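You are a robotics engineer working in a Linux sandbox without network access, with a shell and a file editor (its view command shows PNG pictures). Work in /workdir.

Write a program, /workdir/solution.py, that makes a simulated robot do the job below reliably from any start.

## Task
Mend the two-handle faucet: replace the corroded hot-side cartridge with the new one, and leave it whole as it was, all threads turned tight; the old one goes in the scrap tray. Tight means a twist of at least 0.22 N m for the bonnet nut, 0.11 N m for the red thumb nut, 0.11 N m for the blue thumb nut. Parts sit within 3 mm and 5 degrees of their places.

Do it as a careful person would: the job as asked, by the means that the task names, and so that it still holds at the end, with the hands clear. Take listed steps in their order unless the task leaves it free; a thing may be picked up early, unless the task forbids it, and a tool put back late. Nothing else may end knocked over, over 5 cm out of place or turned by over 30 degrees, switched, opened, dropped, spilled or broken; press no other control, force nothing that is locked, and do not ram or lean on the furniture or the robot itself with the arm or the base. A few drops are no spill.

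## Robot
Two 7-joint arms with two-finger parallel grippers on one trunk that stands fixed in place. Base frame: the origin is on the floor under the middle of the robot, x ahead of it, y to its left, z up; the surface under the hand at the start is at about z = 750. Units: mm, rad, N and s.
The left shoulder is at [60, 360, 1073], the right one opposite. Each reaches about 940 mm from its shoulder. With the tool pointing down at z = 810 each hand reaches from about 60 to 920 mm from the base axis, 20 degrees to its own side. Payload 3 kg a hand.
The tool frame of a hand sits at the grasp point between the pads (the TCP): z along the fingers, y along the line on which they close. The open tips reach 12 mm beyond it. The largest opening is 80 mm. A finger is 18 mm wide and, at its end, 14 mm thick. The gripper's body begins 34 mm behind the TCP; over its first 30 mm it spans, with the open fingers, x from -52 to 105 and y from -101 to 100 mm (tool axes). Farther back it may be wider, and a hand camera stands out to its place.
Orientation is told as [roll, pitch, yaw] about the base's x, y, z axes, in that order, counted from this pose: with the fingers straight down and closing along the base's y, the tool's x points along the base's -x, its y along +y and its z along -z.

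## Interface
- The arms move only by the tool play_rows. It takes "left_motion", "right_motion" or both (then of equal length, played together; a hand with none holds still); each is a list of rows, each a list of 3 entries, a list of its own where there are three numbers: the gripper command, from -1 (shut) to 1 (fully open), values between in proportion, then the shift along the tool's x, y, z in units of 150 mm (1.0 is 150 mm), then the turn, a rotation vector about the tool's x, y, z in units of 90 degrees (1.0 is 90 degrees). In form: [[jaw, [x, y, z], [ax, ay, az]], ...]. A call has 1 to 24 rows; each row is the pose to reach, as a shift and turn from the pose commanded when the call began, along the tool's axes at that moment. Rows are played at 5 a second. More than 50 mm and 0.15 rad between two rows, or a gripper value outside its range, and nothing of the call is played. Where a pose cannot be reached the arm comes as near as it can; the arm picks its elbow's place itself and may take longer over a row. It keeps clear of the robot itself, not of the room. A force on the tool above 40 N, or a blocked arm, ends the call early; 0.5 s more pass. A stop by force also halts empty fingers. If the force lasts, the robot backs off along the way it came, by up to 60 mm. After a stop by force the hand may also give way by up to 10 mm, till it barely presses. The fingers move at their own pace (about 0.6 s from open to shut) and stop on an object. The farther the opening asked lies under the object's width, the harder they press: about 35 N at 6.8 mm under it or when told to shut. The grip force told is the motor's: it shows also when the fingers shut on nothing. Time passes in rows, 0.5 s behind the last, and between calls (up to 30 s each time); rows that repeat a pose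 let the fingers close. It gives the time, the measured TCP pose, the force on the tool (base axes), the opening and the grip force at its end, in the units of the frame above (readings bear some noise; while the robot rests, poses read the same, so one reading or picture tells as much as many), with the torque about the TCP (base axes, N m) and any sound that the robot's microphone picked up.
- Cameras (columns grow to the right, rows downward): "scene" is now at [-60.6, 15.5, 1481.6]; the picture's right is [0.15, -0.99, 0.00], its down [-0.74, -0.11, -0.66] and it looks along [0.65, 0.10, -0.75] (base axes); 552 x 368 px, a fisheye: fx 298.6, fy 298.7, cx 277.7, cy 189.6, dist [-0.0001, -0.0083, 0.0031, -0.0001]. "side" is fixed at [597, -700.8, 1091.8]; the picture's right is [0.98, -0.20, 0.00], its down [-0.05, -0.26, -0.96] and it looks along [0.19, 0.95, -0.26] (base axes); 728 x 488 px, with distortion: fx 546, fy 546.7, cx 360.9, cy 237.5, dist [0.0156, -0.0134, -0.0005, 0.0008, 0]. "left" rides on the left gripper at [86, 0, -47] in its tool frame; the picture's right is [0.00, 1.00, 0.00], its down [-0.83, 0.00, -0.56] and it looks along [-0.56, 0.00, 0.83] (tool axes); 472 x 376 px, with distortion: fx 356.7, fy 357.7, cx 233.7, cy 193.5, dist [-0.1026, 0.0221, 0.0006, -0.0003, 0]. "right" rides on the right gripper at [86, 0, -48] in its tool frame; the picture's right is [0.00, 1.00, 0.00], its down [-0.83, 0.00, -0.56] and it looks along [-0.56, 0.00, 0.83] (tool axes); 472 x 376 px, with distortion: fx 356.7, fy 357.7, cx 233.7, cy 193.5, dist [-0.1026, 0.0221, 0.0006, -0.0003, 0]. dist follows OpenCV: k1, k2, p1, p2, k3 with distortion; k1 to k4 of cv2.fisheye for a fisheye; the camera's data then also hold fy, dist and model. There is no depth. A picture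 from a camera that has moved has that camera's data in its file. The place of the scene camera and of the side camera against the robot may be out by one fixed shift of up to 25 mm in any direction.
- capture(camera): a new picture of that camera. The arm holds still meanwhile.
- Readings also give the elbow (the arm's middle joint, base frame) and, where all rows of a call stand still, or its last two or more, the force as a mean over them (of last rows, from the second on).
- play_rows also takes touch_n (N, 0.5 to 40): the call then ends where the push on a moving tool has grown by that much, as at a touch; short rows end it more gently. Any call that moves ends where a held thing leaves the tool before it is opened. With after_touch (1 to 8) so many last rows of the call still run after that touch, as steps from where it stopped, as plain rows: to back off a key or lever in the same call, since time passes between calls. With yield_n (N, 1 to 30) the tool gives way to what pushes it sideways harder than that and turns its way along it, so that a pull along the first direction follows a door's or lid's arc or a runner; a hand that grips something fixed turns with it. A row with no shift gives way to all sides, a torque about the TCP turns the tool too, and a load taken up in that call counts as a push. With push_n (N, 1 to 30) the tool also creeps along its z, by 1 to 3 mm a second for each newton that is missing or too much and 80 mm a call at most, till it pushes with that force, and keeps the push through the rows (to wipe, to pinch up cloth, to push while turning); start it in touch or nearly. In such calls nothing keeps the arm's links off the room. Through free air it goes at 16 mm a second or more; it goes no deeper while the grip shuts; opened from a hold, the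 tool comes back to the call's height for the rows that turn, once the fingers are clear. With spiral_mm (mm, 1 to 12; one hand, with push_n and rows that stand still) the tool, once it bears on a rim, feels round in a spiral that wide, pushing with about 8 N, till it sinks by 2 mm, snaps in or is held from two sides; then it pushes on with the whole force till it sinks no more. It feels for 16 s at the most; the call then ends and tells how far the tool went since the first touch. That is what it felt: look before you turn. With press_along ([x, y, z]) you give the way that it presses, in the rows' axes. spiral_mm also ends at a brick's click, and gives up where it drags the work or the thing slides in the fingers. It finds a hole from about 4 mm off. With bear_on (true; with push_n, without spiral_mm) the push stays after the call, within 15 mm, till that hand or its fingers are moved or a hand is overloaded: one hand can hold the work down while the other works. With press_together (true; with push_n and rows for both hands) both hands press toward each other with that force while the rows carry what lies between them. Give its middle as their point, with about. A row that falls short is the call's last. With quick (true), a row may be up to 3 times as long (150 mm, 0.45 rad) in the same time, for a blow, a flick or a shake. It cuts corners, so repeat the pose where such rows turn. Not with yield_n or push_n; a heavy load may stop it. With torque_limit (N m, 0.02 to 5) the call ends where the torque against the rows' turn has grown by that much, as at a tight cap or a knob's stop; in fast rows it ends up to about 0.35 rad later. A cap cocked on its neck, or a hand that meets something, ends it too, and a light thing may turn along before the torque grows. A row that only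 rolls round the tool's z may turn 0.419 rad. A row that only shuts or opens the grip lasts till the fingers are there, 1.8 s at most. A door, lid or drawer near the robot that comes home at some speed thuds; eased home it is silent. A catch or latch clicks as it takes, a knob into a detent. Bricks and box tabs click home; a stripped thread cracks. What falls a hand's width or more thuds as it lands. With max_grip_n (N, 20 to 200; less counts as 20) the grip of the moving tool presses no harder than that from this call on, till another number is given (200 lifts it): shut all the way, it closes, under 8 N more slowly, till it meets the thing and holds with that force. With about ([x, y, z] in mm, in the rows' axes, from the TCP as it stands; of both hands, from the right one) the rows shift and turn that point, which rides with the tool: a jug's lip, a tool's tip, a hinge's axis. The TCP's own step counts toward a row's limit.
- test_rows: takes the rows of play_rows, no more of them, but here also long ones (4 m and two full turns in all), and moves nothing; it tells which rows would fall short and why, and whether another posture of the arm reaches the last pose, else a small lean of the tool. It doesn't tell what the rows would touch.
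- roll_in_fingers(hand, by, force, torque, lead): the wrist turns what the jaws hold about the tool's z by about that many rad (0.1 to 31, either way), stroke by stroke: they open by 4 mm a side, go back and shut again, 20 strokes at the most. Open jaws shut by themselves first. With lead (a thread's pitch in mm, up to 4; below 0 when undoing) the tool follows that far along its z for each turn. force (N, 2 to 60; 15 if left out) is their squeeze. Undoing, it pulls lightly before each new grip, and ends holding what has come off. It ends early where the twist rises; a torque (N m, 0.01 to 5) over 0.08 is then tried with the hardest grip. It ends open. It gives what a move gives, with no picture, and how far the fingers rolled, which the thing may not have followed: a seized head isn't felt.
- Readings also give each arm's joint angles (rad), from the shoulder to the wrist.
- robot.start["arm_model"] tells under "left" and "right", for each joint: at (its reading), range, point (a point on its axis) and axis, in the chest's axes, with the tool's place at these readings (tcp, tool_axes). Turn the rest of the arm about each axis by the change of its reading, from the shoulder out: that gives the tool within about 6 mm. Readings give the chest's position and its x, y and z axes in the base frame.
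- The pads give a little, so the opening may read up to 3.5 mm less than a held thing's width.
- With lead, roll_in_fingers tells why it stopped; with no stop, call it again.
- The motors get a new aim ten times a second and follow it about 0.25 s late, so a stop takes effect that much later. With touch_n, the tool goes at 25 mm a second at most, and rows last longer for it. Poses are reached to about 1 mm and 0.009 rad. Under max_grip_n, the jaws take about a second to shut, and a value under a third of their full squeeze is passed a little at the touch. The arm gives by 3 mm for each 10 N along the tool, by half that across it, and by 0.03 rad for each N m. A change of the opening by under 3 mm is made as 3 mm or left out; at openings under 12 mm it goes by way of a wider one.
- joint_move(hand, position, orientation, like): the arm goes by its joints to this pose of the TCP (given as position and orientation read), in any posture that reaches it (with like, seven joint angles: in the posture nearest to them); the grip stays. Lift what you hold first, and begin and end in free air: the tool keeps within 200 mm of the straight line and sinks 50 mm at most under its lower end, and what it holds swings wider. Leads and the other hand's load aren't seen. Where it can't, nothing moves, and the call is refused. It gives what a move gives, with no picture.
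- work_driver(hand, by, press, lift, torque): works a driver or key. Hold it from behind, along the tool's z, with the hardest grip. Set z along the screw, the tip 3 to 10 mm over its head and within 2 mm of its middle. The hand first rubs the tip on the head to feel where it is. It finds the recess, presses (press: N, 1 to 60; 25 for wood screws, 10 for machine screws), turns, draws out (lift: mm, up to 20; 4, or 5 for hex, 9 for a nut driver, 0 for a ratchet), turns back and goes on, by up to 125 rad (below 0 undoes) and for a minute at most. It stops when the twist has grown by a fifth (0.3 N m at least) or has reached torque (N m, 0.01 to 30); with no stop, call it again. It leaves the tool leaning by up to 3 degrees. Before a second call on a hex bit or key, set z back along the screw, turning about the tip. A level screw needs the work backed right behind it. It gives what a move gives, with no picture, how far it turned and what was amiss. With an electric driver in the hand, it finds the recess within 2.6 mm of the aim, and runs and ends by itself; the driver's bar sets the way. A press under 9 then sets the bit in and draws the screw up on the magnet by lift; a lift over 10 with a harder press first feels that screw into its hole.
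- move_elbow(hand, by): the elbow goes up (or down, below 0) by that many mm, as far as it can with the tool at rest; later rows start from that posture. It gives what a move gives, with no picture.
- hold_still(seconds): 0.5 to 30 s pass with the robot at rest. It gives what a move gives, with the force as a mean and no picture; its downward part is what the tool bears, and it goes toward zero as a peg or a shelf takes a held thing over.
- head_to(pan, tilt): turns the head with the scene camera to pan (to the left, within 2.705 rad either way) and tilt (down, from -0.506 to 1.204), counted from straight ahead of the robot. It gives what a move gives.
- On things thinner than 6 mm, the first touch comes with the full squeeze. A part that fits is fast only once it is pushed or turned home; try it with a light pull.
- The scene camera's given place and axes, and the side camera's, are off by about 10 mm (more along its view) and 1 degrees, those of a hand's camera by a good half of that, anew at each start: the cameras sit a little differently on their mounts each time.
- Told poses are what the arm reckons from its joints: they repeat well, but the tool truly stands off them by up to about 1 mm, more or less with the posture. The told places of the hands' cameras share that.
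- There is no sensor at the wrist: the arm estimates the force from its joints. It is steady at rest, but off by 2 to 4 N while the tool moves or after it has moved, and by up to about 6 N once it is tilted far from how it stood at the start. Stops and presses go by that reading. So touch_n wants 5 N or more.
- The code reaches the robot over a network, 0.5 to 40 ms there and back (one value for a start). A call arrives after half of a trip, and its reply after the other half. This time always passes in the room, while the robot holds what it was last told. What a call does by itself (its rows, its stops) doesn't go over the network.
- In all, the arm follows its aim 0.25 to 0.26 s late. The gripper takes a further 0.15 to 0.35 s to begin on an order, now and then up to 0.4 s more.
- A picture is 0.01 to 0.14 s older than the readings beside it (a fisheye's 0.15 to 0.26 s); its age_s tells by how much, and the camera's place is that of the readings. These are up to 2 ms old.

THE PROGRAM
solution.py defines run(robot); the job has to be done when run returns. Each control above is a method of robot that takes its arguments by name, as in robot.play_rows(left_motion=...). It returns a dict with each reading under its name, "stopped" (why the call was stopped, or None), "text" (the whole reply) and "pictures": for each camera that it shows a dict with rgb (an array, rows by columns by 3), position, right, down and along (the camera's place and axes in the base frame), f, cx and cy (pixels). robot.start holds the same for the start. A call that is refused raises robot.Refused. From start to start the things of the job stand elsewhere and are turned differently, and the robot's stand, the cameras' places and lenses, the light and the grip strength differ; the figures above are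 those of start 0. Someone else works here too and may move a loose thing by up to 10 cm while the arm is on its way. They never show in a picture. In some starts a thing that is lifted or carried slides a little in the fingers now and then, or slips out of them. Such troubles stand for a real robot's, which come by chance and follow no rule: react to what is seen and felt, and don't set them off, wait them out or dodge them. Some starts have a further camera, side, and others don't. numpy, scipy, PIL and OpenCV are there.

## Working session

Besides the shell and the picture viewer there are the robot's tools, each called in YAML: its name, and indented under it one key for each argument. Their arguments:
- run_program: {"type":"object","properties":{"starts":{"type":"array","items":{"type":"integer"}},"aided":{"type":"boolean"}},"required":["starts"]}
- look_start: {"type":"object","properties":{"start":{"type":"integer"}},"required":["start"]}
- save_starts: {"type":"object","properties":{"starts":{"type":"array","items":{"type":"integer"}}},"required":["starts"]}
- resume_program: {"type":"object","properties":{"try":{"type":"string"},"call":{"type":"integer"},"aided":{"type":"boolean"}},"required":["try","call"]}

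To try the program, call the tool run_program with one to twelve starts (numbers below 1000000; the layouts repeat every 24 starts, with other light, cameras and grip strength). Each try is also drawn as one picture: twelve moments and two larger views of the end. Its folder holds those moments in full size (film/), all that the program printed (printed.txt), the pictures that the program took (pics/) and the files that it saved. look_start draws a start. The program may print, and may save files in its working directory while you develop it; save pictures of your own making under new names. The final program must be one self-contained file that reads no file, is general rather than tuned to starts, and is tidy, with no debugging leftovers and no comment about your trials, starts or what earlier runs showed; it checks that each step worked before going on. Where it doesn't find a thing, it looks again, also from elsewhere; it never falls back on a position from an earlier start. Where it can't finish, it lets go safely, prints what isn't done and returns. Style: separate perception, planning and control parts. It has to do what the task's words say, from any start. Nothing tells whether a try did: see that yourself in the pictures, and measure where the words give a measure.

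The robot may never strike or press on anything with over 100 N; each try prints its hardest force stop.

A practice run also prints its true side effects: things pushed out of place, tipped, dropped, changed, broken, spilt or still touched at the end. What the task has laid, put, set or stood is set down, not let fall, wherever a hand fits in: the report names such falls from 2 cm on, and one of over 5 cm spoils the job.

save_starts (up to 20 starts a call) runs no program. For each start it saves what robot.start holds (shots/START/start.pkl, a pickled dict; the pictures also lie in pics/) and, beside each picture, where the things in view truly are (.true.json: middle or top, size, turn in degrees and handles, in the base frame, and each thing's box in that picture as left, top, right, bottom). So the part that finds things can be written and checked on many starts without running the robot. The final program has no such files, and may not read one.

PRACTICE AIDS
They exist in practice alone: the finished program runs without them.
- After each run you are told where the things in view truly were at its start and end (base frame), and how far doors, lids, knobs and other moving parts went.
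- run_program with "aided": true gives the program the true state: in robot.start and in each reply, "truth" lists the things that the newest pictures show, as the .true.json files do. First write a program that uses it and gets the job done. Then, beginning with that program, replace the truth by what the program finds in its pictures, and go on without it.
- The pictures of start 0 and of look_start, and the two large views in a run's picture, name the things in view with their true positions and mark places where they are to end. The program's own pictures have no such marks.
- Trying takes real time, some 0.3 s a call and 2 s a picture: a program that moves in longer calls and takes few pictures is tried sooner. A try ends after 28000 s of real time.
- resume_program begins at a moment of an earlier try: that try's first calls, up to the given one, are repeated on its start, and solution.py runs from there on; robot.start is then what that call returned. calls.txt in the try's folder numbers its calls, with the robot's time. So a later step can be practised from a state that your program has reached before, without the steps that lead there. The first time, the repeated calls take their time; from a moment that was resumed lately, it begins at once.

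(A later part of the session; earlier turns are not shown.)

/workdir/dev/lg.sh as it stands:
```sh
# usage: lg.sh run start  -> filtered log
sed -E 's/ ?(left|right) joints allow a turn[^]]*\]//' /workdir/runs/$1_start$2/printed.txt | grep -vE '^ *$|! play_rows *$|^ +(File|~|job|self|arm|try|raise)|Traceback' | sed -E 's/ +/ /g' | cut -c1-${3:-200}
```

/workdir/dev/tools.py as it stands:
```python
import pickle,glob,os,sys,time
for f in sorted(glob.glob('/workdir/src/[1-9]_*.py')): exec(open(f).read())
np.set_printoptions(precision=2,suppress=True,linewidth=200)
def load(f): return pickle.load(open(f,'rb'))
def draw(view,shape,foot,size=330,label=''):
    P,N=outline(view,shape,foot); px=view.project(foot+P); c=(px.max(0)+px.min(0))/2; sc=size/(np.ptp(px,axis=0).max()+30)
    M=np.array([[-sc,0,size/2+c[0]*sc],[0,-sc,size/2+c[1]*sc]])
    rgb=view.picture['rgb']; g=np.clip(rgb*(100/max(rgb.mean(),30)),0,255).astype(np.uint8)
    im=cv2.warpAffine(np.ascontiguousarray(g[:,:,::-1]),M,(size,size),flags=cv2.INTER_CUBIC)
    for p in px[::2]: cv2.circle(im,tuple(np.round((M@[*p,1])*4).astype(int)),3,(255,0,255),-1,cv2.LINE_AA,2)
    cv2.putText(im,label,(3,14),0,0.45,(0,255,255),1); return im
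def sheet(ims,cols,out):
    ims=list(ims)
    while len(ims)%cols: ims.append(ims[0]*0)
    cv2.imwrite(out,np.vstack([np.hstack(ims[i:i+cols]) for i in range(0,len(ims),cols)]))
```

```bash
cd /workdir; cat dev/exp2.py; cat dev/ds.py; for s in 1 2 4 5 11 13 17 20 22; do bash dev/lg.sh 013 $s 170 | grep -E 'insert|spiral' | sed "s/^/$s: /"; done | head -60
```

```text
# ---- experiment: drops ----
_NAMES = {RED_NUT: 'red th', HANDLE: 'faucet handle', COVER: 'trim', BONNET: 'bonnet', OLD_CARTRIDGE: 'corroded', NEW_CARTRIDGE: 'new cart'}
def _true(part):
    for _ in range(1):
        ts = [t for t in _S['last'].get('truth') or [] if t['name'].startswith(_NAMES[part]) and not _cold(t)]
        return ts[0] if ts else None
def _exp_steps(self):
    _S['job'] = self
    arm, bench = self.left, self.bench
    rng = np.random.default_rng(int(abs(self.robot.start['left_position'][0] * 1000 + self.robot.start['right_position'][1] * 77)))
    def views(part, c):
        for dy, higher, roll in ((0, 70, 0), (0, 0, 0), (0, -40, 90), (0, -40, -90)):
            try:
                yaw = arm.facing(c, roll)
                z = bench.travel_height() + max(higher, 0)
                self.travel(arm, viewpoint(c, yaw, 0.0, z))
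                if higher < 0 and bench.clearance(at_height(c, 0)[None], without=tuple(bench.places), flat=True) > 70: arm.go(viewpoint(c, yaw, 0.0, bench.table + 105))
                arm.look(); _log('VIEW', part.name, f"p{_S['n']}")
            except Trouble as e: _log('view trouble', e)
    def drop(part, mode):
        self.pick_up(arm, part)
        top = bench.travel_height(part); here = arm.pose
        if mode == 'lift': poses = path(here, here.at(top + 20), 40); k = rng.integers(0, len(poses))
        else:
            arm.go(here.at(top))
            if mode == 'table':
                goal = arm.pose.moved(np.array([90.0, 60.0 * np.sign(bench.hot[1] + 100 - here.point[1]), 0])); poses = path(arm.pose, goal, 40); k = 0
            elif mode == 'deck':
                goal = replace(arm.pose, point=at_height(bench.hot, top)); poses = path(arm.pose, goal, 40); k = max(len(poses) - 3, 0)
            else:
                arm.go(replace(arm.pose, point=at_height(bench.hot + np.append(rng.normal(0, 1.5, 2), 0), top))); poses = [arm.pose] * 3; k = 0
        tcp, axes = arm.commanded
        jaw = float((part.width + 8) / 40 - 1)
        poses = poses + [poses[-1]] * 4
        rows = [[-1.0 if i < k else jaw, ((p.tcp - tcp) @ axes / 150).tolist(), [0, 0, 0]] for i, p in enumerate(poses)]
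        arm.held = None; arm.jaw = jaw
        arm._read(self.robot.play_rows(left_motion=rows)); arm.pose = replace(poses[-1]); arm._take_up_reading()
        arm.pose = replace(arm.pose, lead=0.0)
        self.robot.hold_still(seconds=2.0); arm.look()
        return here.point
    def outcome(part, mode, frm):
        t = _true(part)
        if t is None:
            self.rest(arm); arm.look(); t = _true(part)
        if t is None: _log('DROP', part.name, mode, 'LOST'); return False
        c = np.array(t['centre'], float)
        _log('DROP', part.name, mode, 'rel hot', c[:2] - bench.hot[:2], 'z', c[2], 'from', np.linalg.norm((c - frm)[:2]).round(), 'tilt', t.get('tilt'), 'yaw', t['yaw'])
        ok = (t.get('tilt') or 0) < 5 and c[2] - part.shape.height / 2 < 757 and bench.clearance(c[None], without=tuple(bench.places), flat=True) > 35
        bench.places[part] = at_height(c, bench.table + (4 if c[2] - part.shape.height / 2 > 752.5 else 0))
        if not ok and c[2] > 700: views(part, c)
        return ok
    def main():
        self.find_faucet()
        for part in (RED_NUT, HANDLE, COVER, BONNET):
            self.take_off(part)
        order = [BONNET, COVER, HANDLE, RED_NUT, NEW_CARTRIDGE]
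        for part in order:
            modes = list(rng.permutation(['lift', 'table'])) + [rng.choice(['deck', 'deck', 'stem'])]
            for mode in modes:
                try: frm = drop(part, mode)
                except Dropped as e: mode, frm = 'REAL', arm.pose.point; arm.open(80)
                except Trouble as e: _log('skip', part.name, e); arm.open(80); break
                if not outcome(part, mode, frm): break
    def safe():
        try: main()
        finally: arm.open(80)
    return [('exp', safe)]
Job.steps = _exp_steps
exec(open('/workdir/dev/tools.py').read())
import re
NAMES={'red thumb nut':'red th','handle':'faucet handle','trim cover':'trim','bonnet nut':'bonnet','old cartridge':'corroded','new cartridge':'new cart'}
PARTS={p.name:p for p in (RED_NUT,HANDLE,COVER,BONNET,OLD_CARTRIDGE,NEW_CARTRIDGE)}
def cases():
    out=[]
    for s in range(24,36):
        cur=None
        for l in open(f'/workdir/runs/015_start{s}/printed.txt'):
            m=re.search(r'DROP (.*) (lift|table|deck|stem|REAL) rel hot',l)
            if m: cur=dict(start=s,part=m[1],files=[]); continue
            m=re.search(r'VIEW (.*) (p\d+)',l)
            if m:
                if not cur['files']: out.append(cur)
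                cur['files'].append(f"/workdir/runs/015_start{s}/p{int(m[2][1:]):03d}.pkl")
    for c in out:
        c['d']=[load(f) for f in c['files']]
        c['truth']=None
        for d in c['d']:
            blue=[t for t in d['truth'] if t['name'].startswith('blue')]
            for t in d['truth']:
                if t['name'].startswith(NAMES[c['part']]) and not (abs(t['centre'][0]-773)<5 and t['centre'][1]<70 and t['centre'][2]>810): c['truth']=t
    return [c for c in out if c['truth']]
def crop(view,c,size=200,mm=90,label=''):
    px=view.project(np.array(c,float)); sc=size/(mm*view.focal[0]/np.linalg.norm(c-view.place))
    M=np.array([[-sc,0,size/2+px[0]*sc],[0,-sc,size/2+px[1]*sc]])
    rgb=view.picture['rgb']; g=np.clip(rgb*(100/max(rgb.mean(),30)),0,255).astype(np.uint8)
    im=cv2.warpAffine(np.ascontiguousarray(g[:,:,::-1]),M,(size,size),flags=cv2.INTER_CUBIC)
    cv2.putText(im,label,(3,14),0,0.45,(0,255,255),1); return im,M
1:  377.8 #275 insert L new cartridge socket -> None pt=[773.5 163.1 849.6] e=[1.1 0.5 0. ] lead=0.2 gap=11.4 F=[-1.4 -0.2 3. ] Mz=0.14 hang=47.4
1:  408.7 #296 insert L bonnet nut new cartridge -> None pt=[773.6 162.7 825.7] e=[-0.8 0.9 0. ] lead=-0.2 gap=34.6 F=[-0.5 2.4 0.5] Mz=0.17 hang=12.7
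1:  627.3 #482 insert L trim cover bonnet nut -> None pt=[774.8 163. 825.1] e=[0. 0.2 0. ] lead=0.4 gap=48.5 F=[ 1.3 1.2 -0.8] Mz=0.13 hang=22.8
1:  651.6 #502 insert L handle trim cover -> None pt=[774.7 163.1 859.7] e=[ 1.1 -0.1 0. ] lead=0.0 gap=43.8 F=[ 4. 0.5 -0.5] Mz=0.19 hang=20.8
1:  672.4 #521 insert L red thumb nut handle -> None pt=[774.2 162.8 883. ] e=[ 0.4 -1.4 0.1] lead=-0.5 gap=21.4 F=[ 4.9 -0.4 0.8] Mz=0.05 hang=13.9
2:  388.0 #275 insert L new cartridge socket -> None pt=[773.1 160.7 850.8] e=[-0.1 0.1 0. ] lead=-0.2 gap=11.5 F=[-1.1 0.3 0.6] Mz=0.26 hang=48.3
2:  416.5 #295 insert L bonnet nut new cartridge -> None pt=[773.1 159.8 827. ] e=[-0.1 -0.9 0. ] lead=0.2 gap=34.6 F=[-1.3 -1.2 1.6] Mz=0.44 hang=13.2
2:  634.2 #481 insert L trim cover bonnet nut -> None pt=[773.4 161.1 824.2] e=[0.3 0.4 0. ] lead=0.5 gap=48.6 F=[-2.1 3.2 1.3] Mz=0.41 hang=21.5
2:  659.5 #500 insert L handle trim cover -> None pt=[773.4 161.2 860.4] e=[ 0.1 0.5 -0. ] lead=-0.2 gap=43.8 F=[0.8 1.9 1.6] Mz=0.32 hang=20.9
2:  681.0 #519 insert L red thumb nut handle -> None pt=[773. 161.8 883. ] e=[0.2 0.6 0. ] lead=-0.1 gap=21.3 F=[-1.7 -1.7 2.2] Mz=0.47 hang=13.7
5:  390.3 #268 insert L new cartridge socket -> None pt=[772.5 211.3 848.3] e=[ 0. -0.8 0. ] lead=-0.6 gap=11.6 F=[-0.4 1. 0.7] Mz=0.18 hang=47.2
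5:  417.5 #288 insert L bonnet nut new cartridge -> None pt=[771.9 212.3 824.9] e=[-0.2 0.5 -0. ] lead=-0.6 gap=34.7 F=[-0.1 0.2 -0.2] Mz=0.18 hang=13.2
5:  638.3 #474 insert L trim cover bonnet nut -> None pt=[772.3 213. 821.9] e=[-0. -0. 0.] lead=0.4 gap=48.6 F=[1. 0.5 1.6] Mz=-0.01 hang=21.0
5:  662.5 #493 insert L handle trim cover -> None pt=[773.4 213.3 858.9] e=[ 0.6 -0.3 0. ] lead=-0.1 gap=43.9 F=[-0.7 -0.2 0.8] Mz=0.09 hang=20.7
5:  683.5 #512 insert L red thumb nut handle -> None pt=[772.6 213.3 881.5] e=[-0.2 -0.1 -0. ] lead=0.3 gap=21.2 F=[ 0.1 0.7 -0.2] Mz=-0.09 hang=14.0
11:  413.4 #282 insert L new cartridge socket -> None pt=[773.4 260.9 849.6] e=[0.2 0.2 0. ] lead=0.1 gap=11.3 F=[-0.3 1.4 2. ] Mz=0.15 hang=47.2
11:  443.6 #302 insert L bonnet nut new cartridge -> None pt=[772.4 260.4 826.7] e=[-0.1 0.1 -0. ] lead=-0.5 gap=34.7 F=[-0.2 0.7 -0.4] Mz=-0.11 hang=13.7
11:  664.3 #488 insert L trim cover bonnet nut -> None pt=[772.9 261.9 823.8] e=[0.4 0. 0. ] lead=0.3 gap=48.8 F=[0.2 2.5 0.2] Mz=-0.11 hang=21.5
11:  688.7 #508 insert L handle trim cover -> None pt=[773.9 261.5 860.9] e=[ 0. -0.3 4.9] lead=-0.3 gap=43.7 F=[-0.2 -1.3 6. ] Mz=-0.01 hang=21.5
11:  712.6 #527 insert L red thumb nut handle -> None pt=[773.3 262.1 882.9] e=[-0.3 0.4 -0. ] lead=0.4 gap=21.1 F=[-1.6 1.6 1.4] Mz=-0.13 hang=13.7
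13:  387.1 #269 insert L new cartridge socket -> None pt=[773.1 160.3 850. ] e=[0.2 0.3 0. ] lead=0.2 gap=11.6 F=[ 0.9 -0.7 -0.2] Mz=0.2 hang=48.1
13:  417.6 #289 insert L bonnet nut new cartridge -> None pt=[772.7 161.6 825.4] e=[-0.2 0.6 0. ] lead=0.2 gap=34.7 F=[ 1.3 -0.4 -1.1] Mz=-0.02 hang=12.7
13:  642.2 #475 insert L trim cover bonnet nut -> None pt=[772.3 161.4 824.5] e=[-0.2 -0.2 0. ] lead=-0.1 gap=48.6 F=[3.3 1.3 0.8] Mz=-0.22 hang=22.7
13:  665.6 #494 insert L handle trim cover -> None pt=[773.2 162.1 859.6] e=[0.7 0.4 0. ] lead=-0.1 gap=43.9 F=[-1.8 -1. -0.6] Mz=0.15 hang=20.8
13:  693.7 #515 spiral_in L -> None pt=[772.4 162.7 882.1] e=[0. 0. 0.] lead=0.2 gap=21.1 F=[-2.4 0.7 2.8] Mz=0.22
13:  695.0 #516 insert L red thumb nut handle -> None pt=[772.4 162.7 882. ] e=[0. 0. 0.] lead=0.2 gap=21.1 F=[-0.4 -0.2 0.3] Mz=0.17 hang=13.6
17:  385.2 #270 insert L new cartridge socket -> None pt=[773.1 162.2 849.6] e=[0.4 0.2 0. ] lead=-0.7 gap=11.4 F=[-2.1 -1.5 1.3] Mz=0.06 hang=48.2
17:  414.2 #290 insert L bonnet nut new cartridge -> None pt=[772.6 163.4 825.7] e=[-0.6 -0.2 0. ] lead=-0.6 gap=34.5 F=[-1.6 -2.4 0.7] Mz=0.24 hang=13.6
17:  637.5 #476 insert L trim cover bonnet nut -> None pt=[773.6 164.6 823.2] e=[ 0.6 -0.3 0. ] lead=0.3 gap=48.6 F=[-1.7 -2.6 1.4] Mz=0.11 hang=21.8
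17:  662.6 #495 insert L handle trim cover -> None pt=[774.5 163.7 859.2] e=[ 0.2 0. -0. ] lead=-0.2 gap=43.8 F=[-1.7 -1.7 1.5] Mz=-0.01 hang=20.8
17:  684.6 #515 insert L red thumb nut handle -> None pt=[773. 164.2 883. ] e=[-0.4 -0.2 0. ] lead=0.0 gap=21.3 F=[-1. -1.9 2.3] Mz=0.05 hang=14.8
20:  383.6 #274 insert L new cartridge socket -> None pt=[774.2 159.8 850.4] e=[-0.8 -1.2 4.9] lead=0.3 gap=11.6 F=[-3.1 3.6 5.6] Mz=0.08 hang=48.2
20:  412.6 #294 insert L bonnet nut new cartridge -> None pt=[773.5 160.8 826. ] e=[-0.1 0.5 -0. ] lead=-0.1 gap=34.7 F=[1.5 1. 1.1] Mz=-0.09 hang=12.9
20:  627.2 #480 insert L trim cover bonnet nut -> None pt=[773.7 161.1 823.9] e=[ 0.2 -0.1 0. ] lead=0.3 gap=48.6 F=[1.4 1.5 0.3] Mz=-0.13 hang=21.9
20:  649.8 #499 insert L handle trim cover -> None pt=[774. 160.3 860.5] e=[ 0.2 -0. 0. ] lead=-0.1 gap=43.7 F=[1.2 0.6 1.6] Mz=0.0 hang=21.1
20:  676.0 #520 spiral_in L -> None pt=[773.4 161.3 881.9] e=[0. 0. 0.] lead=0.1 gap=21.2 F=[ 0.6 -1.5 0.5] Mz=0.0
20:  677.7 #521 insert L red thumb nut handle -> None pt=[773.4 161.3 881.8] e=[0. 0. 0.] lead=0.1 gap=21.1 F=[ 0.4 -0.7 0.5] Mz=-0.02 hang=13.6
22:  398.6 #270 spiral_in L -> None pt=[774.2 65. 848.8] e=[0. 0. 0.] lead=0.1 gap=11.6 F=[-2.4 1.2 -2.3] Mz=0.05
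22:  400.0 #271 insert L new cartridge socket -> None pt=[774.1 64.5 848.7] e=[-0.1 -0.5 0. ] lead=0.1 gap=11.6 F=[-1.5 1.1 -2.9] Mz=0.03 hang=47.3
22:  428.4 #291 insert L bonnet nut new cartridge -> None pt=[772.9 62.4 826.2] e=[-0.7 0.4 -0. ] lead=0.5 gap=34.7 F=[ 1.7 -0.4 -0.7] Mz=0.11 hang=13.4
22:  654.3 #477 insert L trim cover bonnet nut -> None pt=[774.1 62.6 824.2] e=[ 1. -0.5 0. ] lead=-0.2 gap=48.6 F=[ 1.3 -1.2 -3.2] Mz=-0.05 hang=22.3
22:  678.7 #496 insert L handle trim cover -> None pt=[774.3 62.1 860.1] e=[-0.5 -0.1 0. ] lead=-0.2 gap=43.9 F=[ 0.1 0.3 -1.5] Mz=0.21 hang=21.0
22:  701.7 #515 insert L red thumb nut handle -> None pt=[773.6 63. 883.5] e=[-0.3 0. -0. ] lead=0.4 gap=20.7 F=[-1.5 -0.4 -2. ] Mz=0.2 hang=14.4
```

```bash
cd /workdir; ls runs/013_start1 | head -80 | tr '\n' ' '; echo; sed -n 1,200p src_013/4_control.py
```

```text
calls.txt film film.png p001.pkl p002.pkl p003.pkl p004.pkl p005.pkl p006.pkl p007.pkl p008.pkl p009.pkl p010.pkl p011.pkl p012.pkl p013.pkl p014.pkl p015.pkl p016.pkl p017.pkl p018.pkl p019.pkl p020.pkl p021.pkl p022.pkl p023.pkl p024.pkl p025.pkl p026.pkl p027.pkl p028.pkl p029.pkl p030.pkl p031.pkl p032.pkl p033.pkl p034.pkl p035.pkl p036.pkl p037.pkl p038.pkl p039.pkl p040.pkl p041.pkl p042.pkl p043.pkl p044.pkl p045.pkl p046.pkl p047.pkl p048.pkl pics printed.txt solution.py 


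# ======================================================================================
# Control
# ======================================================================================

LIGHT_GRIP, FIRM_GRIP = 20.0, 30.0
TOUCH = 6.0


class Arm:
    """One arm with its gripper and its camera."""

    def __init__(self, robot, side):
        self.robot, self.side = robot, side
        self.outward = 1 if side == "left" else -1
        self.shoulder = np.array([60.0, 360.0 * self.outward, 1073.0])
        self.mount = np.zeros(6)
        self.held = None
        self.jaw = 1.0
        self.pose = Pose(np.zeros(3), 0.0)
        self._read(robot.start)
        self._take_up_reading()

    def _read(self, reply):
        self.tcp = np.array(reply[f"{self.side}_position"])
        turn = Rotation.from_euler("xyz", reply[f"{self.side}_orientation"])
        self.axes = turn.as_matrix() @ np.diag([-1.0, 1.0, -1.0])
        self.gap = reply[f"{self.side}_finger_gap"]

    def _take_up_reading(self):
        """Goes on from where the arm is, after it has not gone where it was told."""
        self.commanded = (self.tcp, self.axes)
        turned = bearing(np.cross(self.axes[:, 1], UP)) - self.pose.yaw
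        tilt = np.degrees(np.arcsin(self.axes[2, 0]))
        self.pose = replace(self.pose, yaw=self.pose.yaw + (turned + 180) % 360 - 180,
                            tilt=tilt if tilt > 1 else 0.0)
        self.pose = self.pose.moved(self.tcp - self.pose.tcp)

    @property
    def point(self):
        """Where the pose's point really is."""
        return self.pose.point + self.tcp - self.pose.tcp

    def facing(self, point, roll=0.0):
        """The yaw at which the wrist is rolled outward by that much; it goes from -190 to 115."""
        return bearing(point - self.shoulder) + self.outward * roll

    def yaw_range(self, point):
        return sorted((self.facing(point, -170), self.facing(point, 100)))

    def look(self):
        return View(self.robot.capture(camera=self.side)["pictures"][self.side], self.mount)

    def _play(self, poses, **options):
        """Plays the poses as rows. Gives False if a touch has ended them."""
        for first in range(0, len(poses), 24):
            some = poses[first:first + 24]
            tcp, axes = self.commanded
            rows = [[self.jaw, ((pose.tcp - tcp) @ axes / 150).tolist(),
                     (Rotation.from_matrix(axes.T @ pose.axes).as_rotvec() / (np.pi / 2)).tolist()]
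                    for pose in some]
            reply = self.robot.play_rows(**{f"{self.side}_motion": rows}, **options)
            self._read(reply)
            start, self.pose = self.pose, some[-1]
            self.commanded = (self.pose.tcp, self.pose.axes)
            stopped = reply["stopped"] or ""
            if "touch_n" in options and "as much as was asked" in stopped:
                way = self.commanded[0] - tcp
                share = np.clip((self.tcp - tcp) @ way / (way @ way), 0, 1)
                self.commanded = (tcp + share * way, self.pose.axes)
                self.pose = self.pose.moved(self.commanded[0] - self.pose.tcp)
                return False
            if stopped or "out of reach" in reply["text"]:
                turned = bearing(np.cross(self.axes[:, 1], UP))
                self.pose = min([start, *some], key=lambda pose: np.linalg.norm(pose.tcp - self.tcp)
                                + abs((pose.yaw - turned + 180) % 360 - 180))
                self._take_up_reading()
                self._check_hold(after_stop=True)
                raise Trouble(stopped or f"the {self.side} arm cannot reach that far")
            self._check_hold()
            if self.jaw > -1:
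                self.trim(0.25)
        return True

    def _check_hold(self, after_stop=False):
        if self.held and after_stop:
            self._read(self.robot.hold_still(seconds=1.0))
        if self.held and self.gap < self.held.width - 4:
            part, self.held = self.held, None
            raise Dropped(f"the {part.name} has slipped out of the fingers")

    def go(self, pose, step=40.0):
        self._play(path(self.pose, pose, step))

    def feel(self, pose, force=TOUCH):
        """Goes slowly to the pose. Gives False if it meets something on the way."""
        return self._play(path(self.pose, pose, 2.5), touch_n=force)

    def travel(self, pose, height):
        """Goes up to the height, over, and down to the pose."""
        top = max(height, pose.point[2])
        if self.pose.point[2] < top - 2:
            self.go(self.pose.at(top))
        if self.pose.tilt == 0 and abs(pose.yaw - self.pose.yaw) > 40:
            self.go(replace(self.pose, yaw=pose.yaw))
        self.go(pose.at(top))
        if pose.point[2] < top:
            self.go(pose)

    def trim(self, share=1.0):
        """In free air: makes up, in the following moves, for how far the hand stands off its aim."""
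        tcp, axes = self.commanded
        turn = Rotation.from_matrix(axes.T @ self.axes).as_rotvec()
        self.commanded = (tcp + share * (self.tcp - tcp), axes @ Rotation.from_rotvec(0.25 * turn).as_matrix())

    def set_opening(self, width):
        """The fingers go to this opening during the next move."""
        self.held = None
        self.jaw = float(np.clip(width / 40 - 1, -1, 1))

    def open(self, width):
        self.set_opening(width)
        self._play([self.pose])

    def shut(self, force):
        self.jaw = -1.0
        self._play([self.pose], max_grip_n=force)

    def grip(self, part, force=LIGHT_GRIP):
        """Shuts the fingers. Gives whether they hold something as wide as the part."""
        self.shut(force)
        self.held = part if abs(self.gap - part.width) < 2.2 else None
        return self.held is not None

    def pulls_free(self):
        """Whether the held part follows a light pull upward."""
        start = self.pose
        for _ in range(2):
            before = self.tcp[2]
            self.go(self.pose.moved(3.0 * UP))
            if self.tcp[2] - before < 1.6:
                self.go(start)
                return False
        return True

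    def turn(self, yaw, pitch):
        """Turns the held nut to this yaw, following its thread."""
        self.go(replace(self.pose.moved(pitch * (yaw - self.pose.yaw) / 360 * UP), yaw=yaw))

    def stroke(self, yaw, pitch):
        """Turns the held nut to this yaw. Gives False if the pads slip round it instead.

        The nuts have flats, so the opening swells and shrinks while the pads slip, and only then.
        """
        start = self.pose.yaw
        gaps = []
        for angle in (3, 11, 19, 27) if self.pose.tilt else (4, 11.5, 19, 26.5, 34, 41.5):
            self.turn(start + np.sign(yaw - start) * angle, pitch)
            gaps.append(self.gap)
        follows = np.ptp(gaps) < 0.45
        self.turn(yaw, pitch * follows)
        return follows

    def spiral_in(self):
        """Presses the held part down and feels round for the hole."""
        reply = self.robot.play_rows(**{f"{self.side}_motion": [[self.jaw, [0, 0, 0], [0, 0, 0]]] * 3},
                                     push_n=8, spiral_mm=4, press_along=(-UP @ self.axes).tolist())
        self._read(reply)
        self._take_up_reading()
        self._check_hold()
```

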